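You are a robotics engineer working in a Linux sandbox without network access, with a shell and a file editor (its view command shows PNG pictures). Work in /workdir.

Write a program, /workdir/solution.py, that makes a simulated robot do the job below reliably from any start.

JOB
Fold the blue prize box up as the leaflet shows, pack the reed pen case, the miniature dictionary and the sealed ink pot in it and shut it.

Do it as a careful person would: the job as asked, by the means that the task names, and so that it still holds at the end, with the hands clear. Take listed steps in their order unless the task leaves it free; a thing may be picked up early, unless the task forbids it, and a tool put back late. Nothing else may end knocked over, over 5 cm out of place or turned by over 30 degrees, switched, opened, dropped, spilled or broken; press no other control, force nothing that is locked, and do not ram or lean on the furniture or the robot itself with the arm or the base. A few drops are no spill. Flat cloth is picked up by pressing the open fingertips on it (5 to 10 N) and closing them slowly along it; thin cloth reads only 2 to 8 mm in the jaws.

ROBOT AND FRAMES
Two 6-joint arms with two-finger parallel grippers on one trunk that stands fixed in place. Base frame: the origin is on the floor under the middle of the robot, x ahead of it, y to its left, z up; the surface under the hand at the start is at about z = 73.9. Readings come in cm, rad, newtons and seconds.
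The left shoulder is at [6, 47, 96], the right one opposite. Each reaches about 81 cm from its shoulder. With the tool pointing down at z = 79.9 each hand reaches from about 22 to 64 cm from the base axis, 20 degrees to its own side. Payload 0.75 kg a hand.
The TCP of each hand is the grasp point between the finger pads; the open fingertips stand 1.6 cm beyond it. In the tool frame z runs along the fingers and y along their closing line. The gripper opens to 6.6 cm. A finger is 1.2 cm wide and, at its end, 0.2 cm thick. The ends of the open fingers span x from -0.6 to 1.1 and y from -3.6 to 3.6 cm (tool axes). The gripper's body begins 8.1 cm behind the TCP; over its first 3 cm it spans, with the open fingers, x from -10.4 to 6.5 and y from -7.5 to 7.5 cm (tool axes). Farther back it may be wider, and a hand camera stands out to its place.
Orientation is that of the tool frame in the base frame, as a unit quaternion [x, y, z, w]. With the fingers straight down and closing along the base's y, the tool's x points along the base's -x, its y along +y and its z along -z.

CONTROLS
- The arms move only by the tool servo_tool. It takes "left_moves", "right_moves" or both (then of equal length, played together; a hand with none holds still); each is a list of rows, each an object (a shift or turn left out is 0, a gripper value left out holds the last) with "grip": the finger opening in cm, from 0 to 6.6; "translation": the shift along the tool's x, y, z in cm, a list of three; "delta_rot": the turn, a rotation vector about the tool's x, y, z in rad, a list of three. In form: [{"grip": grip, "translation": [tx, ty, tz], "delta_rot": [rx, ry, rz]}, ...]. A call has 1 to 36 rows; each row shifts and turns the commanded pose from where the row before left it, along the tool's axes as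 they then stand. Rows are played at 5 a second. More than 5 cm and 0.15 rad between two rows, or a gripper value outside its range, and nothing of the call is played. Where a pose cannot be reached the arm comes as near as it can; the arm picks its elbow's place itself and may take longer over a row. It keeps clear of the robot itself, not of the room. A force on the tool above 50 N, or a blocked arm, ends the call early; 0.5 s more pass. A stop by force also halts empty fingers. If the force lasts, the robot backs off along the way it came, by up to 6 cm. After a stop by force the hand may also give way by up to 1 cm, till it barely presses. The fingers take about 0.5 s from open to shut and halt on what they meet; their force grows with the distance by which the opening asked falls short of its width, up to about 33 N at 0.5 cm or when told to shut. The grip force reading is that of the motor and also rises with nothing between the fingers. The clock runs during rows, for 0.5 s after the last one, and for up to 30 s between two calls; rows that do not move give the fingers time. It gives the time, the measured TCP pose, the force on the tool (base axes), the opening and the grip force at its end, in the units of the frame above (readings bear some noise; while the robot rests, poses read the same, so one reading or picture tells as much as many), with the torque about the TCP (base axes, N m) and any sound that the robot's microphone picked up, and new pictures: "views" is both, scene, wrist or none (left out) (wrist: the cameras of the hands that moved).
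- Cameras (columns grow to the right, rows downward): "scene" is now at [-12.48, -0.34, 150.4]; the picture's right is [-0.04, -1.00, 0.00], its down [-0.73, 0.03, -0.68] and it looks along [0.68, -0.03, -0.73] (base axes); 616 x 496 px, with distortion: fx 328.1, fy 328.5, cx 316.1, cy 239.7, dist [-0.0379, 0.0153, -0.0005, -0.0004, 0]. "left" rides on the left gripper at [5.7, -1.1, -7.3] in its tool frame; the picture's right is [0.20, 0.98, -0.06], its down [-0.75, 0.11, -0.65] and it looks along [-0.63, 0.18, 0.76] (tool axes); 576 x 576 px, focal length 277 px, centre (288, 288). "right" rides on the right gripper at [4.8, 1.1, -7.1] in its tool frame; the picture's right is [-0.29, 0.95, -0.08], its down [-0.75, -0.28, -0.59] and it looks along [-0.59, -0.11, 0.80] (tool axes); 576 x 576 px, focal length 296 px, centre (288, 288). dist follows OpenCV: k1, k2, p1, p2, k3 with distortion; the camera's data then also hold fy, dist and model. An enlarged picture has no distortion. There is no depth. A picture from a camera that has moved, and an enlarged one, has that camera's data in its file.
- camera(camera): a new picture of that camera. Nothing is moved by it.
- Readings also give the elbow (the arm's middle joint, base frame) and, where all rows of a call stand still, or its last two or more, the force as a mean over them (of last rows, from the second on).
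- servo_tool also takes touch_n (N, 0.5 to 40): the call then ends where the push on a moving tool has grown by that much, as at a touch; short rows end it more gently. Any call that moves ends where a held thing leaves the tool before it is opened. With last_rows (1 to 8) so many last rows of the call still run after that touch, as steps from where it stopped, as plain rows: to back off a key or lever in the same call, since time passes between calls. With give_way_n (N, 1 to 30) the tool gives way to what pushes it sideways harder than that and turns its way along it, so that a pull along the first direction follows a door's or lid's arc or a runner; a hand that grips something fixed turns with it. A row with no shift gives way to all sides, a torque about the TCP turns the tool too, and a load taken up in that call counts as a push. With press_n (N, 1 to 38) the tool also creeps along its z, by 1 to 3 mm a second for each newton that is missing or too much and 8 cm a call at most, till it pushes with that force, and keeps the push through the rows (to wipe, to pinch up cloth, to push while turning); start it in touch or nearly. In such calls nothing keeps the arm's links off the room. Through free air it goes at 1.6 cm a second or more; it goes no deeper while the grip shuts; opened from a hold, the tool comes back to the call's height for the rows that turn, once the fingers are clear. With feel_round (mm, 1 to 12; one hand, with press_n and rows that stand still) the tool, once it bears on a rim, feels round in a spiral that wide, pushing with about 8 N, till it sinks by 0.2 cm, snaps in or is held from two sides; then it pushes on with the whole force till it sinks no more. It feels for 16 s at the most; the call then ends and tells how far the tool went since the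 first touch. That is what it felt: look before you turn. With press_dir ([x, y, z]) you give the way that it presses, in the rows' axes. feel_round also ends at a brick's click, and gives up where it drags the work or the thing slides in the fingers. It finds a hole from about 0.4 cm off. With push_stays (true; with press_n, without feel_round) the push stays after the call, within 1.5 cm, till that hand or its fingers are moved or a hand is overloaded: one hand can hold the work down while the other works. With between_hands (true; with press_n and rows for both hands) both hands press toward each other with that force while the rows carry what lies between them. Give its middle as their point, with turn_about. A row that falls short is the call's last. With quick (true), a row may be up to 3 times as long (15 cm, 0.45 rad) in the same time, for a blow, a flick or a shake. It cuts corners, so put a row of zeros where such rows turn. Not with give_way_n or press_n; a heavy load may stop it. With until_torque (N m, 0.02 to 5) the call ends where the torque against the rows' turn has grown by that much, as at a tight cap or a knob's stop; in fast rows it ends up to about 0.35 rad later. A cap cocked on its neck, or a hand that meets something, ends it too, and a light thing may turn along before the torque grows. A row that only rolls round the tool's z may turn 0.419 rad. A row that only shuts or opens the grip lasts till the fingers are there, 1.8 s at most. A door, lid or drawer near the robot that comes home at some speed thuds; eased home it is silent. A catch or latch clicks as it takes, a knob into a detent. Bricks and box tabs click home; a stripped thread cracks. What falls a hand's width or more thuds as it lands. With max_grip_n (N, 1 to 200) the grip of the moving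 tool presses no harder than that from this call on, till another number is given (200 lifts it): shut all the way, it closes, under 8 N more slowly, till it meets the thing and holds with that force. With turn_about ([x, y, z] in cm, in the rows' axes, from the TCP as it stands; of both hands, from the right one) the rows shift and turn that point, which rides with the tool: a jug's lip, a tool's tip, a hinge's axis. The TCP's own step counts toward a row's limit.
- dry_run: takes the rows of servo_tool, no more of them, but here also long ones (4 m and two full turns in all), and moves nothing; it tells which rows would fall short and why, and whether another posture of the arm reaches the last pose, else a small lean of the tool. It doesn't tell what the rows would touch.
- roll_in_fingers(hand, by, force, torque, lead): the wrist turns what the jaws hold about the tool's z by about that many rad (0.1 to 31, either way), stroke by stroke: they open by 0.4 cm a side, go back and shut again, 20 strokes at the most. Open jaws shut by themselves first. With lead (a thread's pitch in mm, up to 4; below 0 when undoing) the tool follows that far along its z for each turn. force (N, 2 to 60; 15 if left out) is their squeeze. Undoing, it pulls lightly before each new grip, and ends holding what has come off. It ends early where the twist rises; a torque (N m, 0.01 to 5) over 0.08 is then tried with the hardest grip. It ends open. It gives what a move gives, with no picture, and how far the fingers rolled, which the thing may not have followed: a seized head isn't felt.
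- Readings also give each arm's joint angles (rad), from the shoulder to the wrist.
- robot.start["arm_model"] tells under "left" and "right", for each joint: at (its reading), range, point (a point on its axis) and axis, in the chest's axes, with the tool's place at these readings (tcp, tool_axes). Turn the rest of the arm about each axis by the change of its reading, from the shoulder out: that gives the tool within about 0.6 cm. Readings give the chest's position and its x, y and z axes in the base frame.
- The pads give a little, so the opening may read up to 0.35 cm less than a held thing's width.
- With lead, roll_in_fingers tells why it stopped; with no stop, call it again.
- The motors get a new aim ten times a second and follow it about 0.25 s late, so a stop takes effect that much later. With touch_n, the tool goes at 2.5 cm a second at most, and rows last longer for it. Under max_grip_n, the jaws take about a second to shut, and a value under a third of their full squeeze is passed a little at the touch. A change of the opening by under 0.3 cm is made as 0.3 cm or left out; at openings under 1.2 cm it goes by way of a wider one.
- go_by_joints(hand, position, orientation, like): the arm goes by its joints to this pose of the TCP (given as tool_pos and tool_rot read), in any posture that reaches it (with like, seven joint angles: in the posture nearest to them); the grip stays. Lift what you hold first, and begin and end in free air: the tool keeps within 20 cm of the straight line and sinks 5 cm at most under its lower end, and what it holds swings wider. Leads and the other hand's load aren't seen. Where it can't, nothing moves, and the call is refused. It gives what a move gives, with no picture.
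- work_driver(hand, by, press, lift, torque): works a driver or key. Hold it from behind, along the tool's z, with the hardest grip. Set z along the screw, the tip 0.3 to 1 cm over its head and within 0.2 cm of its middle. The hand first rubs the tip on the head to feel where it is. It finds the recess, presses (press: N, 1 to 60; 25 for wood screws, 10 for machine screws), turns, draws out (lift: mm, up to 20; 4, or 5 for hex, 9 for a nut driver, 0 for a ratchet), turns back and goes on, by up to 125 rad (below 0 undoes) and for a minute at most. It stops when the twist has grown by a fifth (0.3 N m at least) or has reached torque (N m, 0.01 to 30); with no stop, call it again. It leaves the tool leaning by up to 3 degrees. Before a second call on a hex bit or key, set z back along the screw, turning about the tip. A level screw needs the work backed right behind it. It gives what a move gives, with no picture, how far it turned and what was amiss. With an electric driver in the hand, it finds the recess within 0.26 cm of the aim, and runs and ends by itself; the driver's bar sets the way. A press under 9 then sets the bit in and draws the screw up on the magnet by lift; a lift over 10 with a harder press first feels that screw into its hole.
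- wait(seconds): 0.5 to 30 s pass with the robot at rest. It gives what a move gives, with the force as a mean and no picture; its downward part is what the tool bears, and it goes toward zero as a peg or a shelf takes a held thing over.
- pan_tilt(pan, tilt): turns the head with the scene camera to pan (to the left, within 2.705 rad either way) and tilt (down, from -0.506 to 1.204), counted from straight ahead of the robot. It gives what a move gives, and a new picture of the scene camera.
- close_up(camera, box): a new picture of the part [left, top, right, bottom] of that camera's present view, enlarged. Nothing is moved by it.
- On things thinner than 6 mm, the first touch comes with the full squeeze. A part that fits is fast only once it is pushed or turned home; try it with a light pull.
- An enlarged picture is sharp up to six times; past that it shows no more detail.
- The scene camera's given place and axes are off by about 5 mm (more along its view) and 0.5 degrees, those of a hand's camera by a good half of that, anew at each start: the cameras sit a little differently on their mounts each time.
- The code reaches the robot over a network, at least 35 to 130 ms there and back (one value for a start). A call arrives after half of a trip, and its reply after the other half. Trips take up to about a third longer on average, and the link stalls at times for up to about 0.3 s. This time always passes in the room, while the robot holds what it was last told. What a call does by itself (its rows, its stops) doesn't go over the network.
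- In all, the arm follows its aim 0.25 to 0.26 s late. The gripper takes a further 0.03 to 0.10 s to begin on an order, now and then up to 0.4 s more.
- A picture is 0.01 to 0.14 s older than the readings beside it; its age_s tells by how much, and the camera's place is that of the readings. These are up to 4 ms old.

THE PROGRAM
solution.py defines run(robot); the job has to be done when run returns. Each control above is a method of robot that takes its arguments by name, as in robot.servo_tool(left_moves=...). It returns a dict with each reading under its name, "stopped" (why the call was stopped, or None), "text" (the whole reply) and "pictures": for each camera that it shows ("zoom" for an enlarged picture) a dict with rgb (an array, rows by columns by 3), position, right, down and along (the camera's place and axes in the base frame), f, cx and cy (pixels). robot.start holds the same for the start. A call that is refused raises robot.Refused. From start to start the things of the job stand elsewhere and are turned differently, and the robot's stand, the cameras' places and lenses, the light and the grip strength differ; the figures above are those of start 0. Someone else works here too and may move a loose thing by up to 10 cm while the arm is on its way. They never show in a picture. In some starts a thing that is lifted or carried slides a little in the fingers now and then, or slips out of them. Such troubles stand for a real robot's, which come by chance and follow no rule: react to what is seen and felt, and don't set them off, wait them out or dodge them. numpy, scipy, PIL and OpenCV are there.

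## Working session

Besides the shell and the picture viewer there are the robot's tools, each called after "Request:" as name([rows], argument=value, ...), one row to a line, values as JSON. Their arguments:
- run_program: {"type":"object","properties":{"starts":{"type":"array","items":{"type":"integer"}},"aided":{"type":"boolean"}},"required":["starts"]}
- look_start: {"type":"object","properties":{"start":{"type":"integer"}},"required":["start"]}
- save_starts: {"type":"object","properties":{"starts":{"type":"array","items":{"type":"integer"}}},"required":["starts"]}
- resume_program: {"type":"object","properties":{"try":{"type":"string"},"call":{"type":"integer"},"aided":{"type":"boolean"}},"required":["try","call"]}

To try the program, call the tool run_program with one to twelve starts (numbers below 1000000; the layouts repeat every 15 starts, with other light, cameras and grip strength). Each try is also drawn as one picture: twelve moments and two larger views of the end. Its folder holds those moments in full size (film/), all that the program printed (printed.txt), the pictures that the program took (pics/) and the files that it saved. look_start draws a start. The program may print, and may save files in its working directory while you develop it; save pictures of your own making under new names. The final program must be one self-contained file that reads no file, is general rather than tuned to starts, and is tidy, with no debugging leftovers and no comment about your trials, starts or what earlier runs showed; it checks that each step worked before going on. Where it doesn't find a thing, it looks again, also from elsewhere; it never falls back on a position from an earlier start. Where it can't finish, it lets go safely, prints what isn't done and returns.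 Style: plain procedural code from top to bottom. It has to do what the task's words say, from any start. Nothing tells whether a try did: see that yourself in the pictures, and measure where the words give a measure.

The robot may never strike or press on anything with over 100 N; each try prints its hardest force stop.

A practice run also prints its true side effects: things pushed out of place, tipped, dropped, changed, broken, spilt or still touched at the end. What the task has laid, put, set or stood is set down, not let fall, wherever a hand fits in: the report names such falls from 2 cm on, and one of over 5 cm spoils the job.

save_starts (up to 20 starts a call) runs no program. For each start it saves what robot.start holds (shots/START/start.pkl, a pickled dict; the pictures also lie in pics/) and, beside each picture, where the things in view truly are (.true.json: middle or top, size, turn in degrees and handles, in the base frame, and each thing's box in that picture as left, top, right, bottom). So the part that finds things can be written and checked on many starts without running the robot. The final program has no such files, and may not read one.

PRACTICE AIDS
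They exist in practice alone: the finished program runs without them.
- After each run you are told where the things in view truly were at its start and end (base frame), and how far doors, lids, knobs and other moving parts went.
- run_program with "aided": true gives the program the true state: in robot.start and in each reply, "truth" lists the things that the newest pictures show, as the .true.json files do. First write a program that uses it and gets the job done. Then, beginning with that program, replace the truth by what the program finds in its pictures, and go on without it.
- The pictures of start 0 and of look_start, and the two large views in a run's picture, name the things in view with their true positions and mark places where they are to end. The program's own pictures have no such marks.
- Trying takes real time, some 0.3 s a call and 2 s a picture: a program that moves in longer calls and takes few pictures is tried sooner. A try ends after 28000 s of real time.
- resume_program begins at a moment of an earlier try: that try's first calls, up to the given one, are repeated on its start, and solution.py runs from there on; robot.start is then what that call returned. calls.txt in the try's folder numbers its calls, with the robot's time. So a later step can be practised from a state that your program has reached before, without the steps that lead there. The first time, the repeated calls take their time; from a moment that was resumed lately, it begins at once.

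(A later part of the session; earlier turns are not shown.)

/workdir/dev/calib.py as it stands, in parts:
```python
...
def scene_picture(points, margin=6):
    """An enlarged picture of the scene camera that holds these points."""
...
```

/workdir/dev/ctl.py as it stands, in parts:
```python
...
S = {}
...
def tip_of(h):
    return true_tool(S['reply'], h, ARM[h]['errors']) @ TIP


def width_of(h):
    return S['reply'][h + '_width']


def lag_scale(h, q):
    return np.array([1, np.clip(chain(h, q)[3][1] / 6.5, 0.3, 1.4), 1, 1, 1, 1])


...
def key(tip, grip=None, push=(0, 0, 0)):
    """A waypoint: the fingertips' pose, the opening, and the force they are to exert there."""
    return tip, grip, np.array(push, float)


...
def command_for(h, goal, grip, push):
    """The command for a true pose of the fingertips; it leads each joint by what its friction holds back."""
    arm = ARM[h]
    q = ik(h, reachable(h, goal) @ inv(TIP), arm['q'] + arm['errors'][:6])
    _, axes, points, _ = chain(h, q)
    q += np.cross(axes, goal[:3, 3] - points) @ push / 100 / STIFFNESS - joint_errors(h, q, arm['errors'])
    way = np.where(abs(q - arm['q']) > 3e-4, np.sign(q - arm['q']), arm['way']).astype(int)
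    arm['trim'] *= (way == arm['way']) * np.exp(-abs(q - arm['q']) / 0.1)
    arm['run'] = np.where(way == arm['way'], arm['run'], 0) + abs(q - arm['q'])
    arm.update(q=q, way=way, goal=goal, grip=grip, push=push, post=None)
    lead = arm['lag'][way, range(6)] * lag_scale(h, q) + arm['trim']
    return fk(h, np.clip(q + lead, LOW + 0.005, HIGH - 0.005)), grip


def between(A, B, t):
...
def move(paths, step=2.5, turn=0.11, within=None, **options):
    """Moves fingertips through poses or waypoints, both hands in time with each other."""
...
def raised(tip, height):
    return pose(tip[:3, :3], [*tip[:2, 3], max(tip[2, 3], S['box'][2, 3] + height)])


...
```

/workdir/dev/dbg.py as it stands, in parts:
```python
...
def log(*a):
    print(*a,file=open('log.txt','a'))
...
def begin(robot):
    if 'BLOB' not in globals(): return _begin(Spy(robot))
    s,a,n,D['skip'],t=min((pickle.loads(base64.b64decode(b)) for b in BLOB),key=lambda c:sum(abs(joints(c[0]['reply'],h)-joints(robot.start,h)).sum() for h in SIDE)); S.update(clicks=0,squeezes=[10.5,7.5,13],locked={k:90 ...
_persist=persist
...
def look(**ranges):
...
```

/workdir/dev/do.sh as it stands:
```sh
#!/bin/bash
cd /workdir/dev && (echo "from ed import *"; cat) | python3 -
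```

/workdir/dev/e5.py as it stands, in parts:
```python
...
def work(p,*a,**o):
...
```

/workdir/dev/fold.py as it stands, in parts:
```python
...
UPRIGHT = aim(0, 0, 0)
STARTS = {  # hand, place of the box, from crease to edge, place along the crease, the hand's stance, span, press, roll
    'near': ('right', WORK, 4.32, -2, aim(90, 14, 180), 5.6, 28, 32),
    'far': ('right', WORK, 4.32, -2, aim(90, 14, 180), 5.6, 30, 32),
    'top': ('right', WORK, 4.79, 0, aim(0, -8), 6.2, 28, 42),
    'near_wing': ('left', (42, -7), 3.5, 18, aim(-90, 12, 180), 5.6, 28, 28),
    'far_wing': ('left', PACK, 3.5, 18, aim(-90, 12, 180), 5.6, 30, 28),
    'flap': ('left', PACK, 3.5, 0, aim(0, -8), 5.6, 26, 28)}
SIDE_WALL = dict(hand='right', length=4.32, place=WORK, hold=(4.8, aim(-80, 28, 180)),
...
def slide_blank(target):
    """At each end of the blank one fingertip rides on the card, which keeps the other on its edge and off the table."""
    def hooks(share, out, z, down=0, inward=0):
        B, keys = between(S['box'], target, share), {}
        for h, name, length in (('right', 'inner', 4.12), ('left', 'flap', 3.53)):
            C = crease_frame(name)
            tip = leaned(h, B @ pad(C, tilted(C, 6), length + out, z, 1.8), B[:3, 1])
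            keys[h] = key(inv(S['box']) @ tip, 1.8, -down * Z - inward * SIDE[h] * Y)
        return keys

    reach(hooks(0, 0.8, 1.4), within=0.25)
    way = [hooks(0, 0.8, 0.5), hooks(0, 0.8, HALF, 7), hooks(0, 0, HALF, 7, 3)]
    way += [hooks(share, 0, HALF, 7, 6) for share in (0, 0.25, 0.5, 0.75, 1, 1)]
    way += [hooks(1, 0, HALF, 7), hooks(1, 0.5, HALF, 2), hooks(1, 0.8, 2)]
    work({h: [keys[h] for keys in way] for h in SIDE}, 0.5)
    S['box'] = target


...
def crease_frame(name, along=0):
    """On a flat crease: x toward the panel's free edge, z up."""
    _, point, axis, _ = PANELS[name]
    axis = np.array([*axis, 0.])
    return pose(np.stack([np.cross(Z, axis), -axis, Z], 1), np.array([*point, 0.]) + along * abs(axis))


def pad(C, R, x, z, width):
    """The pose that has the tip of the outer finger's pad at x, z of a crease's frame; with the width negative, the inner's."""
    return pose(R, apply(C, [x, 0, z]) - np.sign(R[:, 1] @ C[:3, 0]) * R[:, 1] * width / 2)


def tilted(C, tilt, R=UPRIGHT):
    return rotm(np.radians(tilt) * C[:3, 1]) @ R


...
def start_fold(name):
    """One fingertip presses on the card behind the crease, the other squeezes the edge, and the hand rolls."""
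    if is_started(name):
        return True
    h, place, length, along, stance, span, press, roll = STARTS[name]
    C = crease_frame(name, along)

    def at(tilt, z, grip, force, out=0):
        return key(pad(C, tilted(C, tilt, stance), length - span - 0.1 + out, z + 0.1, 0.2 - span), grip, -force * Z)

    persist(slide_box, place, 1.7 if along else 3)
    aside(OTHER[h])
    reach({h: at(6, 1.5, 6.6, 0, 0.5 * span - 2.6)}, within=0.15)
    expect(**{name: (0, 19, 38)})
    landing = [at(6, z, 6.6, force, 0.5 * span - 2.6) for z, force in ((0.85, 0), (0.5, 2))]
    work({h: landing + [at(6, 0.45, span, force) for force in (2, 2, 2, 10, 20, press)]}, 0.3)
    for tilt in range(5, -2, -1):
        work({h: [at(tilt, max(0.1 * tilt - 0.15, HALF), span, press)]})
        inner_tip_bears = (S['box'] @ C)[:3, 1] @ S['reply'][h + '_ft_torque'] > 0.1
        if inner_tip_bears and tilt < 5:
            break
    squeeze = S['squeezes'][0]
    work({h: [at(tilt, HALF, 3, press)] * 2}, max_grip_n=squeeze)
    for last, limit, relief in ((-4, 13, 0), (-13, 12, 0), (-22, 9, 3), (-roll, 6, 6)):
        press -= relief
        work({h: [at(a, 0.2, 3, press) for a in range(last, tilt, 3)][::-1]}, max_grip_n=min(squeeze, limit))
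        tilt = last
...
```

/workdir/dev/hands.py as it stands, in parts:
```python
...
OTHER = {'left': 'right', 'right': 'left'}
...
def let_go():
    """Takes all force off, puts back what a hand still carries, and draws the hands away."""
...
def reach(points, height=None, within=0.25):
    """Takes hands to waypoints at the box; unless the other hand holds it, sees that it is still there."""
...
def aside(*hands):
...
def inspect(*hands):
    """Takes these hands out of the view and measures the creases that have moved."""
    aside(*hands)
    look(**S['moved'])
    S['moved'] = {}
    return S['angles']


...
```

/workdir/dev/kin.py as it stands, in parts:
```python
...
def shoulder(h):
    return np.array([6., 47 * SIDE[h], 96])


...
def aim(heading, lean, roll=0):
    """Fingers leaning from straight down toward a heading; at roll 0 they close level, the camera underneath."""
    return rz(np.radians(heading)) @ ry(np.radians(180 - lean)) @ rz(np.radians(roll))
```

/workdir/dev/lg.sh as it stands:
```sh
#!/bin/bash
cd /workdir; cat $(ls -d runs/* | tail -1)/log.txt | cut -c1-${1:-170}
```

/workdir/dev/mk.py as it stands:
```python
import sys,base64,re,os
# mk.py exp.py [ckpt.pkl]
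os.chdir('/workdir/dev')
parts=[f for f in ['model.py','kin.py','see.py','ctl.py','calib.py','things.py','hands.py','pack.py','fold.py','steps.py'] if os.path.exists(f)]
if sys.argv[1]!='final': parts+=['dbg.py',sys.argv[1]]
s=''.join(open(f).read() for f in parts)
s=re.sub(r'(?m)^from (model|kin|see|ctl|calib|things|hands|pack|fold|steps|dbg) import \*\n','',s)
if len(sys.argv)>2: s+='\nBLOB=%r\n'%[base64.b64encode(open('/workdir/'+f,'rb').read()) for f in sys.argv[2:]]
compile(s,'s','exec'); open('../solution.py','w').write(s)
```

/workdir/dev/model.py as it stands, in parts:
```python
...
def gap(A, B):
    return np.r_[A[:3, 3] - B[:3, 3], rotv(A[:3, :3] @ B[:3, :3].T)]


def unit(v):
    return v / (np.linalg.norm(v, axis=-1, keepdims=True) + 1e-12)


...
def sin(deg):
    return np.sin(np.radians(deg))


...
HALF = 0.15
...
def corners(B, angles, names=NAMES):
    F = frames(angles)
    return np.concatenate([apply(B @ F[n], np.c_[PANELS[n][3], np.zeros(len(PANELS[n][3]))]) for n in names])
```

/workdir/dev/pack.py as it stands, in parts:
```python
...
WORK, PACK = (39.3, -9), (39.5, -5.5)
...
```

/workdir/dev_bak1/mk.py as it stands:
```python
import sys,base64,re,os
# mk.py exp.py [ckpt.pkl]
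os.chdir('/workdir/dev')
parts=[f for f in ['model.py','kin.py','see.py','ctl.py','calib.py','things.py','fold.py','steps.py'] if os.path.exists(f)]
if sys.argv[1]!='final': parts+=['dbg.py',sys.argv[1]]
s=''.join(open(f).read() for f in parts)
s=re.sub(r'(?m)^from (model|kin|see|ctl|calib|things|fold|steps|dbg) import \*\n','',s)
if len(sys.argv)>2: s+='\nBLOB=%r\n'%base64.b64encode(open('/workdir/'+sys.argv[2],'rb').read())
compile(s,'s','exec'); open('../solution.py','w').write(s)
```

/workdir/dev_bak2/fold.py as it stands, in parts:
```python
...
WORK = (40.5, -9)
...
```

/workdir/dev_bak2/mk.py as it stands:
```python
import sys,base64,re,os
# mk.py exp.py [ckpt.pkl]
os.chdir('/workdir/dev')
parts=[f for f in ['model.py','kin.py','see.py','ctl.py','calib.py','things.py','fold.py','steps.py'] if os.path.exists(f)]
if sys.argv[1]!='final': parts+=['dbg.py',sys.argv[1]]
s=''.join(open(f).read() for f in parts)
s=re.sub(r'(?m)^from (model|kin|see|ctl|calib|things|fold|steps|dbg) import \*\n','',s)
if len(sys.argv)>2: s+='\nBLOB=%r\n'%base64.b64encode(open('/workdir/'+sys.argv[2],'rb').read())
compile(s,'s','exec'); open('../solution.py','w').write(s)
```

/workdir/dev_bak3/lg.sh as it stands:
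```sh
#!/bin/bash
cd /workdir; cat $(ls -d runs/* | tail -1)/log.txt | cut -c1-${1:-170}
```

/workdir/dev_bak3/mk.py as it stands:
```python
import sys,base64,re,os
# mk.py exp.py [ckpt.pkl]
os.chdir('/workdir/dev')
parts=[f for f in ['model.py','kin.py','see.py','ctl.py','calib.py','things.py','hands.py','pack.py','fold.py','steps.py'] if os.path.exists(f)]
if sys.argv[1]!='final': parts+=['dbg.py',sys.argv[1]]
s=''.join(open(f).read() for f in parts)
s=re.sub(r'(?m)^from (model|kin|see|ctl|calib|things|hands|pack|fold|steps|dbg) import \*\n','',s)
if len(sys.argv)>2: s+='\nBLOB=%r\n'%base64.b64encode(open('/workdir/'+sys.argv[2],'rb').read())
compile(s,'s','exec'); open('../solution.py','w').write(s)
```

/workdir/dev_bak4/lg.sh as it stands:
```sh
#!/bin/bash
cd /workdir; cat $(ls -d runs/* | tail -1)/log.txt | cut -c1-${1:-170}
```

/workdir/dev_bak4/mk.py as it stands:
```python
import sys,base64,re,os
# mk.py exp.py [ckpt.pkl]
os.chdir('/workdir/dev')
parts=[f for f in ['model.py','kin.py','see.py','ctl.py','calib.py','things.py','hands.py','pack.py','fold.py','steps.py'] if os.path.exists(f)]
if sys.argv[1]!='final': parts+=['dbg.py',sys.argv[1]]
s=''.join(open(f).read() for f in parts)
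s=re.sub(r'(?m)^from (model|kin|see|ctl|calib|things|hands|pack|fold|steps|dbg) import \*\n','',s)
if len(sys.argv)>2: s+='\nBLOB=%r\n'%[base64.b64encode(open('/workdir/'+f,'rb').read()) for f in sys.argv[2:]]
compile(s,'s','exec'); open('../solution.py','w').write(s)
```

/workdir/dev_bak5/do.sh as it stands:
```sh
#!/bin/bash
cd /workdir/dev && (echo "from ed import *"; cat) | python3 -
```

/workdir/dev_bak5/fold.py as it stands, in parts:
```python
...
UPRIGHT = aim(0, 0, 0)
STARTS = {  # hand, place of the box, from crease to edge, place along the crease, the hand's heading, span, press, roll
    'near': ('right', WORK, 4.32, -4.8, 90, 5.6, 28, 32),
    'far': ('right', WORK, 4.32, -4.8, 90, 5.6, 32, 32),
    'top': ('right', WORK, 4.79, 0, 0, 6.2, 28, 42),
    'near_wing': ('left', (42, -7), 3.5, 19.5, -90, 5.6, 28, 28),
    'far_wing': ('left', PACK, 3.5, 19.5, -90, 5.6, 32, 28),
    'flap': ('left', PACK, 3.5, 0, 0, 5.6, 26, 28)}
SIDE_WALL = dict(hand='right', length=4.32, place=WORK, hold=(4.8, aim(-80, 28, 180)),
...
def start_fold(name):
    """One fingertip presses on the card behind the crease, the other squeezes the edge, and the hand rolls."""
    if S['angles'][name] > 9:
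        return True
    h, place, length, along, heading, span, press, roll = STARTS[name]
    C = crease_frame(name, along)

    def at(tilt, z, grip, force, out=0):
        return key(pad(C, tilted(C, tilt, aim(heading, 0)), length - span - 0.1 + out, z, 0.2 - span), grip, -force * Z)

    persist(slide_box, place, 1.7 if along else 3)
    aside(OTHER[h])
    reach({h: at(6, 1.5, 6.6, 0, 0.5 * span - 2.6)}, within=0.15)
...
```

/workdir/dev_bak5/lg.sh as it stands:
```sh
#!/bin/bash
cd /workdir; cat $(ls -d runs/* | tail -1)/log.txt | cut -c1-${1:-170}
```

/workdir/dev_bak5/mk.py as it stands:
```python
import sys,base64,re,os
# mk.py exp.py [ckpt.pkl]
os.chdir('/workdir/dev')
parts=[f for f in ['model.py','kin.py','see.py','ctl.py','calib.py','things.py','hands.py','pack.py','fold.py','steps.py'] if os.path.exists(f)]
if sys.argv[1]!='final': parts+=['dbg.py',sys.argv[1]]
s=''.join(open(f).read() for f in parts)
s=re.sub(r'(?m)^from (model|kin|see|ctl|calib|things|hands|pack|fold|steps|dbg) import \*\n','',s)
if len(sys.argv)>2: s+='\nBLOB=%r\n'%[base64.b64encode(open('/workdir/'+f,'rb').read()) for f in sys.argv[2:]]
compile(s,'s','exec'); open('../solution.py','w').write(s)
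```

```bash
cd /workdir && cat > dev/e3.py <<'E'
def bench(name,sq=7.5,extra=10,lean=20,press=None,lasts=(-1,-4,-6),along=-2,first=5):
    h, place, length, al, _, span, p0, roll = STARTS[name]; press=press or p0
    C = crease_frame(name, along if lean else -4.8)
    rad=unit(((S['box']@C)[:3,3]-shoulder(h))*[1,1,0]); more=np.zeros(3)
    def at(tilt, z, grip, force, out=0):
        return key(pad(C, tilted(C, tilt, aim(90, lean, 180*(lean>0))), length - span - 0.1 + out, z+.5*abs(sin(lean)), 0.2 - span), grip, more-force*Z)
    tl=lambda:np.degrees(np.arcsin(tip_of(h)[2,1]))*-np.sign(tip_of(h)[:3,1]@(S['box']@C)[:3,0])
    _persist(slide_box, place, 3)
    aside(OTHER[h])
    reach({h: at(6, 1.5, 6.6, 0, 0.5 * span - 2.6)}, within=0.15); B=S['box'].copy()
    landing = [at(6, z, 6.6, force, 0.5 * span - 2.6) for z, force in ((0.85, 0), (0.5, 2))]
    work({h: landing + [at(6, 0.45, span, force) for force in (2, 2, 2, press/3, press/1.5, press)]}, 0.3); M=[]
    more=extra*(.55*rad-.83*Z)
    for tilt in np.arange(5, -2, -.5):
        work({h: [at(tilt, max(0.1 * tilt - 0.15, HALF), span, press)]})
        M.append((S['box'] @ C)[:3, 1] @ S['reply'][h + '_ft_torque'])
        if M[-1] > M[0]+.35: break
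    w0=width_of(h); t0=tl(); F=S['reply'][h+'_wrist_force']
    work({h: [at(tilt-d, HALF, 3, press) for d in (0,0,0,.7,1.4)]}, max_grip_n=first); w1=width_of(h); o=''; t1=tilt-1.4
    for last in lasts:
        work({h: [at(a, 0.2, 3, press) for a in np.linspace(t1,last,3)[1:]]}, max_grip_n=sq); t1=last
        scene_picture(corners(S['box'],S['angles']),14); o+=' %s(%.1f)/%.2f'%(S['robot'].fresh.get(name,{}).get('now'),(t0-tl())*(w1+.1)/length,width_of(h))
        if width_of(h)<4.4: break
    move({h: [key(tip_of(h), 3, -press * k * Z) for k in (0.7, 0.4)] + [key(tip_of(h), min(width_of(h) + 0.4, 6.6))] * 2})
    move({h: [raised(tip_of(h), 4)]}, 0.7, max_grip_n=200)
    inspect(h); d=gap(S['box'],B); a=S['robot'].truth[name]['now']
    if a>.3:
        reach({h:key(pad(C,aim(90,20,180),3,1.5,0),0)},within=1); work({h:[key(pad(C,aim(90,20,180),3,.4,0),0,-6*Z)]},.5); inspect(h)
    return '%.1f M%s F%s w %.2f %.2f |%s | rest %s>%s moved %.1f %.1f'%(tilt,np.round(M[-2:],2),np.round(F),w0,w1,o,a,S['robot'].truth[name]['now'],d[0],np.degrees(d[5]))
def run(robot):
    begin(robot)
    for a in TRIALS:
        try: log('BENCH',a,bench(NAME,**a))
        except RuntimeError as e: log('BENCH',a,e); let_go(); look()
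NAME='far'
TRIALS=[{},dict(extra=0),dict(sq=11),dict(lean=0),dict(lean=0,sq=11),dict(sq=5),dict(sq=15),dict(lean=10,sq=11)]
E
python3 dev/mk.py e3.py runs/088_start49/ck_09_*.pkl runs/078_start{60,72}/ck_09_*.pkl
```

```text
(no output)
```

Request:
resume_program(try="088_start49", call=117, aided=true)

```text
start 49: the program ran to its end; ended at 407 s after 182 calls; force stops 0; side effects: none; picture: runs/090_start49/film.png
truly, at the start (base frame, cm): blue prize box middle [43.6, -11.6, 74.1], turned 26.0 degrees; reed pen case middle [57.6, 34.8, 75.0], turned 16.0 degrees; blue prize box inside top [43.5, -11.5, 74.2], turned 26.0 degrees; miniature dictionary middle [52.2, -32.3, 75.3], turned -94.0 degrees; sealed ink pot middle [42.1, -37.6, 75.4], turned -116.0 degrees; blue prize box inner wall middle [49.6, -24.0, 74.1], turned to 0.0 degrees (shut 90.0, open 0.0); blue prize box wall top middle [48.5, -21.8, 74.1], turned to -0.0 degrees (shut 90.0, open 0.0); blue prize box left front ear middle [37.8, -24.5, 74.1], turned to -0.0 degrees (shut 90.0, open 0.0); blue prize box front wall middle [47.4, -19.6, 74.1], turned to -0.0 degrees (shut 90.0, open 0.0); blue prize box left lid wing middle [27.2, -0.2, 74.1], turned to 0.0 degrees (shut 90.0, open 0.0); blue prize box lid middle [36.2, 3.8, 74.1], turned to -0.0 degrees (shut 90.0, open 0.0); blue prize box lid flap middle [32.7, 10.8, 74.1], turned to 0.0 degrees (shut 90.0, open 0.0); blue prize box left back ear middle [30.1, -8.5, 74.1], turned to 0.0 degrees (shut 90.0, open 0.0); blue prize box back wall middle [39.8, -3.7, 74.1], turned to -0.0 degrees (shut 90.0, open 0.0); blue prize box left side middle [33.9, -16.4, 74.1], turned to 0.0 degrees (shut 90.0,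 open 0.0); blue prize box right front ear middle [57.3, -15.1, 74.1], turned to -0.0 degrees (shut 90.0, open 0.0)
truly, at the end (base frame, cm): blue prize box middle [36.4, -10.0, 74.1], turned -5.0 degrees; reed pen case middle [57.6, 34.8, 75.0], turned 16.0 degrees; blue prize box inside top [36.4, -9.8, 74.2], turned -5.0 degrees; miniature dictionary middle [53.0, -36.2, 75.3], turned -90.0 degrees; sealed ink pot middle [42.1, -37.6, 75.4], turned -116.0 degrees; blue prize box inner wall middle [35.1, -23.7, 74.1], turned to 0.0 degrees (shut 90.0, open 0.0); blue prize box wall top middle [35.4, -21.3, 74.1], turned to -0.0 degrees (shut 90.0, open 0.0); blue prize box front wall middle [35.6, -18.8, 74.1], turned to 0.0 degrees (shut 90.0, open 0.0); blue prize box left front ear middle [24.8, -18.0, 74.4], turned to -0.0 degrees (shut 90.0, open 0.0); blue prize box right front ear middle [46.3, -20.0, 74.1], turned to 0.0 degrees (shut 90.0, open 0.0); blue prize box left side middle [25.6, -9.0, 74.4], turned to 9.0 degrees (shut 90.0, open 0.0); blue prize box right side middle [47.2, -11.0, 74.1], turned to 0.2 degrees (shut 90.0, open 0.0); blue prize box back wall middle [37.2, -1.2, 74.1], turned to 0.0 degrees (shut 90.0, open 0.0); blue prize box left back ear middle [26.4, -0.3, 74.4], turned to 0.0 degrees (shut 90.0, open 0.0); blue prize box right back ear middle [47.9, -2.2, 74.1], turned to 0.0 degrees (shut 90.0, open 0.0); blue prize box lid flap middle [38.6, 14.9, 74.1], turned to -0.1 degrees (shut 90.0, open 0.0)
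truly, parts that move: blue prize box inner wall turns from 90 (shut) to 0 (open) degrees: 0 at the start, 0 to 0 on the way, 0 at the end; blue prize box wall top turns from 90 (shut) to 0 (open) degrees: -0 at the start, -0 to -0 on the way, -0 at the end; blue prize box left front ear turns from 90 (shut) to 0 (open) degrees: -0 at the start, -0 to -0 on the way, -0 at the end; blue prize box front wall turns from 90 (shut) to 0 (open) degrees: -0 at the start, -0 to 0.1 on the way, 0 at the end; blue prize box left lid wing turns from 90 (shut) to 0 (open) degrees: 0 at the start, 0 to 0 on the way, 0 at the end; blue prize box lid turns from 90 (shut) to 0 (open) degrees: -0 at the start, -0 to -0 on the way, 0 at the end; blue prize box lid flap turns from 90 (shut) to 0 (open) degrees: 0 at the start, -0.1 to 0 on the way, -0.1 at the end; blue prize box left back ear turns from 90 (shut) to 0 (open) degrees: 0 at the start, 0 to 0 on the way, 0 at the end
```

```bash
cd /workdir && dev/lg.sh | grep -E 'BENCH|CHECK|stopped'
```

```text
BENCH {} 4.5 M[-0.94 -0.29] F[10.  6. 24.] w 5.53 5.35 | 3.4(4.5)/5.25 6.5(8.5)/5.20 0.5(9.2)/3.30 | rest 0.5>-0.0 moved -0.4 -0.7
BENCH {'extra': 0} 2.5 M[-0.4  -0.09] F[10.  5. 21.] w 5.58 5.45 | 3.0(3.4)/5.45 5.1(6.1)/5.38 7.5(8.9)/5.35 | rest 0.4>-0.0 moved -0.8 -1.6
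BENCH {'sq': 11} 4.5 M[-0.95 -0.54] F[ 7.  5. 27.] w 5.55 5.03 | 3.8(5.1)/4.90 6.5(8.0)/4.88 0.5(9.2)/2.95 | rest 0.5>-0.0 moved -0.5 -1.0
BENCH {'lean': 0} 4.5 M[-0.85 -0.47] F[-1.  1. 33.] w 5.35 5.05 | 5.3(6.1)/5.05 8.3(9.2)/5.03 10.6(11.5)/5.00 | rest 0.0>0.0 moved -0.1 -0.3
BENCH {'lean': 0, 'sq': 11} 4.5 M[-0.82 -0.19] F[-1.  0. 30.] w 5.35 5.25 | 5.4(5.7)/5.20 9.2(9.5)/5.20 11.4(11.9)/5.17 | rest 0.0>0.0 moved -0.2 -0.4
BENCH {'sq': 5} 4.5 M[-0.82 -0.45] F[ 6.  6. 26.] w 5.55 5.10 | 3.8(4.9)/5.05 6.8(7.7)/5.05 8.1(10.1)/5.00 | rest 0.2>0.2 moved -0.4 -1.0
BENCH {'sq': 15} 4.5 M[-0.89 -0.54] F[ 4.  5. 26.] w 5.55 5.08 | 3.9(5.8)/4.35 | rest 0.1>0.1 moved -0.5 -1.5
BENCH {'lean': 10, 'sq': 11} 3.5 M[-0.52 -0.29] F[-0. -1. 29.] w 5.45 5.10 | 4.1(4.5)/5.08 7.6(8.0)/5.05 9.7(10.1)/5.05 | rest 0.2>0.2 moved -0.6 -1.3
```

```bash
cd /workdir && python3 - <<'E'
s=open('dev/e3.py').read()
s=s.replace("lean=20,press=None,lasts=(-1,-4,-6),along=-2,first=5","lean=0,press=None,lasts=(-1,-4,-7),along=-3,first=5,blind=True")
s=s.replace("    for tilt in np.arange(5, -2, -.5):","    for tilt in np.arange(5, 4.9 if blind else -2, -1):").replace("if M[-1] > M[0]+.35: break","if M[-1] > .1 and tilt<5: break")
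s=s.replace("""    work({h: [at(tilt-d, HALF, 3, press) for d in (0,0,0,.7,1.4)]}, max_grip_n=first); w1=width_of(h); o=''; t1=tilt-1.4""","""    t1=1 if blind else tilt
    work({h: [at(a, max(.1*a-.15,HALF), 3, press) for a in np.linspace(tilt,t1,8)]}, max_grip_n=first); w1=width_of(h); o=''; t0=3""")
s=s[:s.index('TRIALS=[')]+"TRIALS=[{},dict(sq=11),dict(sq=11,extra=0),dict(sq=11,blind=False),dict(sq=11,lean=8),dict(sq=15,lean=8),dict(sq=15),dict(sq=11,lean=8,extra=6),dict(sq=11,lean=20)]\n"
open('dev/e3.py','w').write(s)
E
python3 dev/mk.py e3.py runs/088_start49/ck_09_*.pkl runs/078_start{60,72}/ck_09_*.pkl
```

```text
(no output)
```

Request:
resume_program(try="078_start72", call=134, aided=true)

```text
start 72: the program ran to its end; ended at 541 s after 208 calls; force stops 0; side effects: none; picture: runs/091_start72/film.png
truly, at the start (base frame, cm): blue prize box middle [43.8, -19.6, 74.0], turned -2.0 degrees; reed pen case middle [56.4, 27.9, 74.9], turned -46.0 degrees; blue prize box inside top [43.8, -19.5, 74.1], turned -2.0 degrees; miniature dictionary middle [46.6, -39.7, 75.0], turned -80.0 degrees; sealed ink pot middle [36.0, -38.6, 75.4], turned -124.0 degrees; blue prize box left lid wing middle [34.7, -1.8, 74.0], turned to 0.0 degrees (shut 90.0, open 0.0); blue prize box lid flap middle [44.8, 5.3, 74.0], turned to 0.0 degrees (shut 90.0, open 0.0); blue prize box lid middle [44.5, -2.5, 74.0], turned to -0.0 degrees (shut 90.0, open 0.0); blue prize box left back ear middle [33.4, -10.4, 74.0], turned to 0.0 degrees (shut 90.0, open 0.0); blue prize box left front ear middle [32.6, -28.2, 74.0], turned to -0.0 degrees (shut 90.0, open 0.0); blue prize box back wall middle [44.2, -10.8, 74.0], turned to -0.0 degrees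 (shut 90.0, open 0.0); blue prize box inner wall middle [43.2, -33.4, 74.0], turned to 0.0 degrees (shut 90.0, open 0.0); blue prize box wall top middle [43.3, -30.9, 74.0], turned to -0.0 degrees (shut 90.0, open 0.0); blue prize box front wall middle [43.4, -28.4, 74.0], turned to -0.0 degrees (shut 90.0, open 0.0); blue prize box right lid wing middle [54.3, -2.7, 74.0], turned to 0.0 degrees (shut 90.0, open 0.0); blue prize box left side middle [33.0, -19.2, 74.0], turned to 0.0 degrees (shut 90.0, open 0.0)
truly, at the end (base frame, cm): blue prize box middle [37.2, -8.8, 74.0], turned -6.0 degrees; reed pen case middle [56.4, 27.9, 74.9], turned -46.0 degrees; blue prize box inside top [37.2, -8.6, 74.1], turned -6.0 degrees; miniature dictionary middle [46.8, -44.2, 75.0], turned -90.0 degrees; sealed ink pot middle [36.8, -42.0, 75.4], turned -180.0 degrees; blue prize box lid flap middle [39.9, 16.1, 74.0], turned to 0.0 degrees (shut 90.0, open 0.0); blue prize box inner wall middle [35.8, -22.5, 74.0], turned to -0.0 degrees (shut 90.0, open 0.0); blue prize box wall top middle [36.0, -20.0, 74.0], turned to -0.0 degrees (shut 90.0, open 0.0); blue prize box lid middle [39.1, 8.3, 74.0], turned to -0.0 degrees (shut 90.0, open 0.0); blue prize box left lid wing middle [29.3, 9.6, 74.0], turned to 0.0 degrees (shut 90.0, open 0.0); blue prize box front wall middle [36.3, -17.6, 74.0], turned to 0.1 degrees (shut 90.0, open 0.0); blue prize box left front ear middle [25.6, -16.6, 74.6], turned to -0.1 degrees (shut 90.0, open 0.0); blue prize box right lid wing middle [48.8, 7.5, 74.0], turned to 0.0 degrees (shut 90.0, open 0.0); blue prize box right front ear middle [47.0, -18.9, 74.0], turned to 0.1 degrees (shut 90.0, open 0.0); blue prize box back wall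 middle [38.2, 0.0, 74.0], turned to -0.0 degrees (shut 90.0, open 0.0); blue prize box left back ear middle [27.5, 1.1, 74.6], turned to 0.0 degrees (shut 90.0, open 0.0)
truly, parts that move: blue prize box left lid wing turns from 90 (shut) to 0 (open) degrees: 0 at the start, 0 to 0 on the way, 0 at the end; blue prize box lid flap turns from 90 (shut) to 0 (open) degrees: 0 at the start, 0 to 0 on the way, 0 at the end; blue prize box lid turns from 90 (shut) to 0 (open) degrees: -0 at the start, -0 to -0 on the way, -0 at the end; blue prize box left back ear turns from 90 (shut) to 0 (open) degrees: 0 at the start, 0 to 0 on the way, 0 at the end; blue prize box left front ear turns from 90 (shut) to 0 (open) degrees: -0 at the start, -0.1 to -0 on the way, -0.1 at the end; blue prize box back wall turns from 90 (shut) to 0 (open) degrees: -0 at the start, -0 to -0 on the way, -0 at the end; blue prize box inner wall turns from 90 (shut) to 0 (open) degrees: 0 at the start, 0 to 0 on the way, -0 at the end; blue prize box wall top turns from 90 (shut) to 0 (open) degrees: -0 at the start, -0 to -0 on the way, -0 at the end
```

```bash
cd /workdir && dev/lg.sh | grep -E 'BENCH|CHECK|stopped'
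```

```text
BENCH {} 5.0 M[-0.62] F[-5. -6. 30.] w 5.38 4.73 | 6.0(5.8)/4.70 9.0(8.8)/4.68 12.2(12.0)/4.68 | rest 0.1>0.1 moved -0.2 -0.7
BENCH {'sq': 11} 5.0 M[-0.54] F[-0. -1. 31.] w 5.38 4.85 | 5.9(5.7)/4.82 9.2(8.9)/4.80 12.5(12.3)/4.80 | rest 0.2>0.2 moved -0.4 -0.8
BENCH {'sq': 11, 'extra': 0} 5.0 M[-0.43] F[ 9.  6. 20.] w 5.57 4.68 | 4.7(4.4)/4.66 7.0(7.7)/4.49 0.5(9.6)/3.00 | rest 0.5>-0.0 moved -0.8 -2.3
BENCH {'sq': 11, 'blind': False} 4.0 M[-0.99  0.64] F[ 5.  0. 30.] w 5.38 5.26 | 5.4(5.5)/5.23 9.0(9.1)/5.21 13.1(13.2)/5.18 | rest 0.0>0.0 moved -0.4 -0.7
BENCH {'sq': 11, 'lean': 8} 5.0 M[-1.02] F[ 1. -2. 46.] w 5.33 4.49 | 5.3(5.1)/4.46 8.0(7.8)/4.44 10.1(10.6)/4.32 | rest 0.2>0.2 moved -0.8 -1.9
BENCH {'sq': 15, 'lean': 8} 5.0 M[-1.01] F[ 2.  0. 46.] w 5.38 4.58 | 5.6(5.5)/4.56 6.7(8.0)/4.32 | rest 0.0>0.0 moved -0.6 -1.7
BENCH {'sq': 15} 5.0 M[-1.11] F[ 2.  1. 48.] w 5.38 4.94 | 6.3(6.4)/4.92 9.9(9.8)/4.90 13.1(12.9)/4.87 | rest 13.1>0.1 moved -0.2 -0.5
BENCH {'sq': 11, 'lean': 8, 'extra': 6} 5.0 M[-0.58] F[ 9.  7. 23.] w 5.54 4.99 | 4.6(5.0)/4.90 7.4(8.4)/4.82 9.7(11.2)/4.73 | rest 9.7>0.1 moved -0.7 -2.0
BENCH {'sq': 11, 'lean': 20} 5.0 M[-1.08] F[ 4.  3. 45.] w 5.40 4.85 | 4.7(5.1)/4.85 6.8(7.8)/4.75 9.5(10.5)/4.75 | rest 9.5>0.3 moved -0.7 -1.7
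```

```bash
cd /workdir; grep -n "^STIFFNESS" dev/*.py; dev/do.sh <<'E'
sub('fold.py','''STARTS = {  # hand, place of the box, from crease to edge, place along the crease, the hand's stance, span, press, roll
    'near': ('right', WORK, 4.32, -2, aim(90, 14, 180), 5.6, 28, 32),
    'far': ('right', WORK, 4.32, -2, aim(90, 14, 180), 5.6, 30, 32),
    'top': ('right', WORK, 4.79, 0, aim(0, -8), 6.2, 28, 42),
    'near_wing': ('left', (42, -7), 3.5, 18, aim(-90, 12, 180), 5.6, 28, 28),
    'far_wing': ('left', PACK, 3.5, 18, aim(-90, 12, 180), 5.6, 30, 28),
    'flap': ('left', PACK, 3.5, 0, aim(0, -8), 5.6, 26, 28)}''','''STARTS = {  # hand, place of the box, from crease to edge, place along the crease, the hand's heading, span, press, roll
    'near': ('right', WORK, 4.32, -4.8, 90, 5.6, 28, 32),
    'far': ('right', WORK, 4.32, -4.8, 90, 5.6, 30, 32),
    'top': ('right', WORK, 4.79, 0, 0, 6.2, 28, 42),
    'near_wing': ('left', (42, -7), 3.5, 19.5, -90, 5.6, 28, 28),
    'far_wing': ('left', PACK, 3.5, 19.5, -90, 5.6, 30, 28),
    'flap': ('left', PACK, 3.5, 0, 0, 5.6, 26, 28)}''')
sub('fold.py','h, place, length, along, stance, span, press, roll = STARTS[name]','h, place, length, along, heading, span, press, roll = STARTS[name]')
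sub('fold.py','''        return key(pad(C, tilted(C, tilt, stance), length - span - 0.1 + out, z + 0.1, 0.2 - span), grip, -force * Z)''','''        return key(pad(C, tilted(C, tilt, aim(heading, 0)), length - span - 0.1 + out, z, 0.2 - span), grip, -force * Z)''')
sub('fold.py',"[h + '_ft_torque'] > 0.1","[h + '_ft_torque'] > -0.05")
sub('ctl.py','''    lead = arm['lag'][way, range(6)] * lag_scale(h, q) + arm['trim']
''','''    lead = arm['lag'][way, range(6)] * lag_scale(h, q) + arm['trim']
    lifting = way[1:3] == (-1, 1)  # a hard press takes the arm's weight off shoulder and elbow
    lead[1:3] *= 1 - lifting * np.clip(-push[2] / 20 - 0.2, 0, [1, 0.5])
''')
E
python3 - <<'E'
s=open('dev/e3.py').read()
s=s.replace("extra=10,lean=0","extra=0,lean=0").replace("blind=True","blind=False").replace("sq=7.5,","sq=10.5,").replace("M[-1] > .1 and","M[-1] > -.05 and").replace("np.linspace(tilt,t1,8)]}, max_grip_n=first)","np.linspace(tilt,t1,2)]}, max_grip_n=sq)")
s=s[:s.index('TRIALS=[')]+"TRIALS=[{},{},dict(sq=7.5),dict(sq=13),dict(extra=-4),dict(extra=3),{}]\n"
open('dev/e3.py','w').write(s)
E
python3 dev/mk.py e3.py runs/088_start49/ck_09_*.pkl runs/078_start{60,72}/ck_09_*.pkl
```

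```text
dev/kin.py:9:STIFFNESS = np.array([190, 265, 227, 78, 37, 10.4])
```

Request:
resume_program(try="078_start60", call=142, aided=true)

```text
start 60: the program ran to its end; ended at 457 s after 147 calls; force stops 0; side effects: none; picture: runs/092_start60/film.png
truly, at the start (base frame, cm): blue prize box middle [42.5, -12.3, 74.0], turned 2.0 degrees; reed pen case middle [42.8, 24.4, 75.0], turned -2.0 degrees; blue prize box inside top [42.5, -12.2, 74.2], turned 2.0 degrees; miniature dictionary middle [56.5, -37.8, 75.1], turned -62.0 degrees; sealed ink pot middle [36.2, -35.0, 75.5], turned -133.0 degrees; blue prize box left lid wing middle [32.1, 4.7, 74.0], turned to 0.0 degrees (shut 90.0, open 0.0); blue prize box inner wall middle [43.0, -26.1, 74.0], turned to 0.0 degrees (shut 90.0, open 0.0); blue prize box left back ear middle [31.4, -3.9, 74.0], turned to 0.0 degrees (shut 90.0, open 0.0); blue prize box wall top middle [42.9, -23.6, 74.0], turned to -0.0 degrees (shut 90.0, open 0.0); blue prize box front wall middle [42.8, -21.2, 74.0], turned to -0.0 degrees (shut 90.0, open 0.0); blue prize box left front ear middle [32.0, -21.7, 74.0], turned to -0.0 degrees (shut 90.0, open 0.0); blue prize box lid middle [41.9, 4.8, 74.0], turned to -0.0 degrees (shut 90.0, open 0.0); blue prize box back wall middle [42.2, -3.5, 74.0], turned to -0.0 degrees (shut 90.0, open 0.0); blue prize box lid flap middle [41.7, 12.6, 74.0], turned to 0.0 degrees (shut 90.0, open 0.0); blue prize box left side middle [31.7, -12.7, 74.0], turned to 0.0 degrees (shut 90.0, open 0.0); blue prize box right front ear middle [53.6, -21.0, 74.0], turned to -0.0 degrees (shut 90.0, open 0.0)
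truly, at the end (base frame, cm): blue prize box middle [38.9, -9.8, 74.0], turned -2.0 degrees; reed pen case middle [43.2, 30.3, 75.0], turned 0.0 degrees; blue prize box inside top [38.9, -9.6, 74.2], turned -2.0 degrees; miniature dictionary middle [56.5, -37.8, 75.1], turned -62.0 degrees; sealed ink pot middle [40.4, -38.1, 75.5], turned -179.0 degrees; blue prize box inner wall middle [38.5, -23.5, 74.0], turned to -0.0 degrees (shut 90.0, open 0.0); blue prize box wall top middle [38.6, -21.1, 74.0], turned to -0.0 degrees (shut 90.0, open 0.0); blue prize box front wall middle [38.7, -18.6, 74.0], turned to 0.0 degrees (shut 90.0, open 0.0); blue prize box left front ear middle [28.0, -18.5, 74.7], turned to 0.0 degrees (shut 90.0, open 0.0); blue prize box right front ear middle [49.4, -19.1, 74.0], turned to 0.0 degrees (shut 90.0, open 0.0); blue prize box left side middle [28.2, -9.5, 74.7], turned to 19.5 degrees (shut 90.0, open 0.0); blue prize box right side middle [49.7, -10.1, 74.0], turned to 0.0 degrees (shut 90.0, open 0.0); blue prize box back wall middle [39.2, -1.0, 74.0], turned to -0.0 degrees (shut 90.0, open 0.0); blue prize box left back ear middle [28.5, -0.7, 74.7], turned to 0.0 degrees (shut 90.0, open 0.0); blue prize box right back ear middle [49.9, -1.3, 74.0], turned to 0.0 degrees (shut 90.0, open 0.0); blue prize box lid flap middle [39.6, 15.2, 74.0], turned to -0.0 degrees (shut 90.0, open 0.0)
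truly, parts that move: blue prize box left lid wing turns from 90 (shut) to 0 (open) degrees: 0 at the start, 0 to 0 on the way, 0 at the end; blue prize box inner wall turns from 90 (shut) to 0 (open) degrees: 0 at the start, 0 to 0 on the way, -0 at the end; blue prize box left back ear turns from 90 (shut) to 0 (open) degrees: 0 at the start, 0 to 0 on the way, 0 at the end; blue prize box wall top turns from 90 (shut) to 0 (open) degrees: -0 at the start, -0 to -0 on the way, -0 at the end; blue prize box front wall turns from 90 (shut) to 0 (open) degrees: -0 at the start, -0 to -0 on the way, 0 at the end; blue prize box left front ear turns from 90 (shut) to 0 (open) degrees: -0 at the start, -0 to -0 on the way, 0 at the end; blue prize box lid turns from 90 (shut) to 0 (open) degrees: -0 at the start, -0 to -0 on the way, 0 at the end; blue prize box back wall turns from 90 (shut) to 0 (open) degrees: -0 at the start, -0 to -0 on the way, -0 at the end
```

```bash
cd /workdir && dev/lg.sh | grep -E 'BENCH|CHECK|stopped'
```

```text
BENCH {} 3.0 M[-0.82  0.9 ] F[16.  9. 32.] w 5.53 5.39 | 4.7(4.9)/5.36 8.6(8.5)/5.34 12.5(12.4)/5.30 | rest 0.0>0.0 moved -0.0 -0.2
BENCH {} 3.0 M[-0.87  1.  ] F[15.  9. 33.] w 5.53 5.40 | 4.7(4.8)/5.38 8.6(8.5)/5.35 12.4(12.2)/5.32 | rest 0.0>0.0 moved -0.0 -0.1
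BENCH {'sq': 7.5} 3.0 M[-0.86  0.58] F[13.  8. 33.] w 5.52 5.48 | 4.6(4.6)/5.46 8.6(8.5)/5.44 12.7(12.7)/5.41 | rest 0.0>0.0 moved -0.0 -0.2
BENCH {'sq': 13} 3.0 M[-0.9   0.99] F[14.  9. 32.] w 5.54 5.42 | 4.7(4.8)/5.40 8.7(8.8)/5.38 12.5(12.5)/5.36 | rest 0.0>0.0 moved -0.0 -0.1
BENCH {'extra': -4} 3.0 M[-0.77  0.22] F[16. 12. 27.] w 5.59 5.54 | 4.5(4.5)/5.53 8.1(8.1)/5.51 12.4(12.4)/5.48 | rest 0.0>0.0 moved -0.1 -0.4
BENCH {'extra': 3} 3.0 M[-0.9   1.22] F[12.  5. 38.] w 5.60 5.36 | 4.7(5.0)/5.34 8.4(8.6)/5.32 12.2(12.4)/5.29 | rest 0.1>0.1 moved -0.0 -0.1
BENCH {} 3.0 M[-0.86  1.02] F[14.  9. 32.] w 5.54 5.42 | 4.7(4.8)/5.41 8.7(8.8)/5.39 12.2(12.2)/5.38 | rest 0.0>0.0 moved -0.0 -0.2
```

```bash
cd /workdir && sed -i 's/hooks(share, 0, HALF, 7, 6)/hooks(share, 0, HALF, 7, 7.5)/' dev/fold.py; cat dev/things.py; python3 dev/sm.py 078_start64 3 6 | cut -c1-250 | head -4; ls runs/078_start64/s_*dict* | head -5; cat dev/tt.py
```

```text
from calib import *
# ---------------------------------------------------------------- finding the things
# A thing is a block: its pose has x along its length and the origin in the middle of its underside.

PEN, BOOK, POT = 'reed pen case', 'miniature dictionary', 'sealed ink pot'
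SIZES = {PEN: (13.8, 2.8, 2.2), BOOK: (7.9, 5.1, 2.6), POT: (3.55, 3.55, 2.0)}
BLOCK = np.array(ring(-0.5, 0.5, -0.5, 0.5, 0) + ring(-0.5, 0.5, -0.5, 0.5, 1))


def block(thing):
    return apply(thing['pose'], BLOCK * thing['size'])


def distance(a, b):
    return np.linalg.norm(a['pose'][:2, 3] - b['pose'][:2, 3])


def covered(pic, own, height):
    """The pixels behind the arms, or behind card that stands higher than this."""
    uv, view = pixel_grid(pic, 4), inv(pic['pose'])
    ray = rays(pic, uv).reshape(-1, 3)
    depth, panel, _ = cast(box_solids(view @ S['box'], S['angles']), ray)
    high = (panel >= 0) & (apply(pic['pose'], ray * depth[:, None])[:, 2] > height)
    mask = (high | (cast(np.array(hiding(pic, own)), ray)[1] >= 0)).reshape(uv.shape[:2])
    return cv2.resize(cv2.dilate(mask.astype('u1'), np.ones((3, 3))), pic['rgb'].shape[1::-1]) > 0


def pixels_per_cm(pic):
    return pic['f'] / 1.2 / (pic['pose'][2, 3] - S['box'][2, 3])


def kernel(pic, cm):
    return np.ones((max(2, int(pixels_per_cm(pic) * cm)),) * 2)


def colour_masks(pic, hidden, table=None):
    """Where the picture has each thing's colour, judged against the table's tones."""
    log = np.log(pic['soft'] + 8)
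    tones = np.stack([log[..., 0], log[..., 0] - log[..., 1], log[..., 2] - log[..., 1]], -1)
    if table is None:
        x, y, _ = on_level(pic, pixel_grid(pic, 1), S['box'][2, 3]).transpose(2, 0, 1)
        bare = ~hidden & (pic['blue'] < 0.3) & (abs(x - 46) < 17) & (abs(y) < 55)
        table = np.median(tones[bare if bare.any() else ~bare], 0)
    pic['table'] = table
    light, red, blue = (tones - table).transpose(2, 0, 1)
    masks = {PEN: red > 0.35, BOOK: (red < -0.25) & (red + blue < -0.15) & (blue < 0.25)}
    other = ~masks[PEN] & ~masks[BOOK] & (pic['blue'] < 0.6)
    masks[POT] = other & ((light < -0.85) | (light < -0.3) & (blue - red > 0.4))
    card = cv2.dilate(cv2.erode((pic['blue'] > 0.6).astype('u1'), kernel(pic, 1)), kernel(pic, 2))
    masks[POT] &= (card == 0) | binary_opening(masks[POT], kernel(pic, 0.55))
    masks['table'] = other & (light > -0.85) & (blue - red < 0.2)
    return {name: mask & ~hidden for name, mask in masks.items()}


def outside(points, polygon):
    """How far each point lies outside the convex hull of a polygon."""
    a = polygon[cv2.convexHull(polygon.astype('f4'), returnPoints=False)[:, 0]]
    e = unit(np.roll(a, -1, 0) - a)
    return ((points[:, None] - a) * np.c_[e[:, 1], -e[:, 0]]).sum(2).max(1)


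def patches(pic, mask, hidden):
    """For each solid patch: its hull, and points of the hull that nothing cuts off."""
    mask = binary_opening(mask, kernel(pic, 0.09)).astype('u1')
    _, labels, stats, _ = cv2.connectedComponentsWithStats(cv2.dilate(mask, kernel(pic, 0.4)))
    cut = cv2.dilate(hidden.astype('u1'), np.ones((7, 7)), borderValue=1)
    for i in 1 + np.flatnonzero(stats[1:, 4] > 2 * pixels_per_cm(pic) ** 2):
        pixels = cv2.findNonZero(mask * (labels == i))
        patch = cv2.convexHull(pixels)[:, 0]
        rim = cv2.findNonZero(cv2.polylines(0 * mask, [patch], True, 1) * (labels == i) * (1 - cut))
        if rim is not None and len(rim) > 20 and len(pixels) > 0.25 * cv2.contourArea(patch):
            yield patch, rim[np.linspace(0, len(rim) - 1, 80).astype(int), 0]


def fit_block(pic, patch, rim, T, size, loose):
    """Fits a block's pose and size (loose: their nine spreads) to a patch's outline."""
    view = inv(pic['pose'])
    unit_px = 0.12 * pic['f'] / (view @ T)[2, 3]

    def unpack(x):
        return T @ nudge(x * loose), size + (x * loose)[6:]

    def misfit(x):
        N, extent = unpack(x)
        far = outside(np.r_[rim, patch], project(pic, apply(view @ N, BLOCK * extent))) / unit_px
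        return np.r_[far[:len(rim)], np.maximum(far[len(rim):], 0), 2 * x]

    result = least_squares(misfit, np.zeros(9), loss='soft_l1', f_scale=2, max_nfev=20, ftol=1e-3)
    return result.cost, *unpack(result.x)


def sightings(pic, name, own=None):
    """What looks like the thing lying on the table or in the box, the best first."""
    size, z = np.array(SIZES[name]), S['box'][2, 3] - HALF
    hidden = covered(pic, own, z + size[2])
    masks, found = colour_masks(pic, hidden), []
    ground = (masks['table'] | hidden | (pic['blue'] > 0.5)).astype('f4')
    for patch, rim in patches(pic, masks[name], hidden):
        flat = on_level(pic, patch.astype(float), z + 0.6 * size[2])[:, :2].astype('f4')
        middle, _, turn = cv2.minAreaRect(flat)
        packed = (abs(apply(inv(S['box']), [*middle, z])[:2]) < [8.6, 6.6]).all()
        alone = sample(ground, rim[None] + unit(rim - patch.mean(0)) * np.ptp(patch, axis=0).min() * 0.3).mean()
        if 24 < middle[0] < 76 and abs(middle[1]) < 60 and 0.3 < cv2.contourArea(flat) / size[0] / size[1] < 3 and (packed or alone > 0.65):
            cost, T, extent = min((fit_block(pic, patch, rim, pose(rz(np.radians(turn + extra)), [*middle, z + 2 * HALF * packed]),
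                                             size, np.r_[4, 4, 0.1, 0, 0, 1, size * 0.06]) for extra in (0, 45, 90)), key=lambda fit: fit[0])
            outline = cv2.convexHull(project(pic, apply(inv(pic['pose']) @ T, BLOCK * extent)).astype('i4'))
            inside = cv2.fillConvexPoly(np.zeros(hidden.shape, 'u1'), outline, 1)
            foreign = sum((inside * masks[other]).sum() for other in {PEN, BOOK} - {name}) / (inside.sum() + 1)
            unseen = max(0.6 - cv2.contourArea(patch) / (cv2.contourArea(outline) + 1), 0)
            found.append(dict(pose=T, size=extent, cost=cost + 400 * (foreign + unseen) + 100 * (1 - alone) * (not packed)))
    return sorted(found, key=lambda thing: thing['cost'])


def confirm(name, guesses):
    """Keeps the best sighting that a close picture of one of these places shows."""
    found = []
    for i, guess in enumerate(guesses):
        if all(distance(guess, other) > 3 for other in guesses[:i]):
            found += [t for t in sightings(scene_picture([guess['pose'][:3, 3]]), name) if t['cost'] < 120 and distance(t, guess) < 6]
    if found:
        S['things'][name] = min(found, key=lambda thing: thing['cost'])
    return bool(found)


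def side_picture(h):
    return scene_picture([[x, y * SIDE[h], S['box'][2, 3]] for x in (24, 75) for y in (-12, 58)])


def find_things(*names):
    """Looks for things where they last were, then all over the table, then with the hands elsewhere and their cameras."""
    missing = list(names)
    for place in RESTS:
        rest(place=place)
        missing = [name for name in missing if name not in S['things'] or not confirm(name, [S['things'][name]])]
        if missing:
            pics = [(side_picture(h), None) for h in SIDE] + [(hand_picture(h), h) for h in SIDE if place != RESTS[0]]
            missing = [name for name in missing if not confirm(name, [t for pic, own in pics for t in sightings(pic, name, own)[:3]])]
        if not missing:
            return True
    return False


##### 078_start64
3 find_things case dictionary pot #32 | s[] | s[] | s[] | s[] | s[] | s[75]err [ 2.1 -0.6] 2 | l[] | r[85]err [1.1 0.2] 89
5 make_room dictionary #44 | r[] | ERROR make_room dictionary it is no longer there | right goal [ -2.41 -21.77 6.67] at [ -2.55 -21.56 6.48] push [0. 0. 0.] F [-0.4, 0.0, 2.2] w 6.6 0.1 | let_go widths 6.6 6.6
5 make_room dictionary #52 | r[] | ERROR make_room dictionary it is no longer there | right goal [ -2.39 -21.8 6.67] at [ -2.55 -21.73 6.54] push [0. 0. 0.] F [-0.3, -1.0, 1.7] w 6.6 0.1 | let_go widths 6.6 6.6
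runs/078_start64/s_035_dictionary.pkl
runs/078_start64/s_041_dictionary.pkl
runs/078_start64/s_042_dictionary.pkl
runs/078_start64/s_045_dictionary.pkl
runs/078_start64/s_048_dictionary.pkl
# tt.py files... : draws masks and fits of sightings
import sys
from tv import *
def show(f):
    d,pic=load(f); name=[n for n in SIZES if n.endswith(f.split('_')[-1][:-4])][0]
    own=next((h for h in SIDE if np.linalg.norm(pic['pose'][:3,3]-tip_of(h)[:3,3])<15),None)
    rr=dbg._sightings(pic,name,own); hid=covered(pic,own,S['box'][2,3]+SIZES[name][2]); m=colour_masks(pic,hid)[name]
    im=pic['rgb'].copy(); e=m&~cv2.erode(m.astype('u1'),np.ones((3,3))).astype(bool); im[e]=[255,0,255]; im[hid]=im[hid]*.7
    for r in rr[:1]: cv2.polylines(im,[cv2.convexHull(project(pic,apply(inv(pic['pose'])@r['pose'],BLOCK*r['size'])).astype('f4')).astype('i4')],True,(255,255,0),1)
    print(f.split('/')[-2:],own,[(int(r['cost']),r['pose'][:3,3].round(1),r['size'].round(1)) for r in rr[:2]])
    s=min(400/im.shape[1],320/im.shape[0]); im=cv2.resize(im,None,fx=s,fy=s,interpolation=cv2.INTER_AREA)
    c=np.zeros((320,400,3),'u1'); c[:im.shape[0],:im.shape[1]]=im[:320,:400]; return c
import dbg
ims=[show(glob.glob('/workdir/runs/'+f+'*.pkl')[0]) for f in sys.argv[1:]]
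ims+=[0*ims[0]]*(-len(ims)%3)
cv2.imwrite('/tmp/t.png',np.vstack([np.hstack(ims[i:i+3]) for i in range(0,len(ims),3)])[...,::-1])
```

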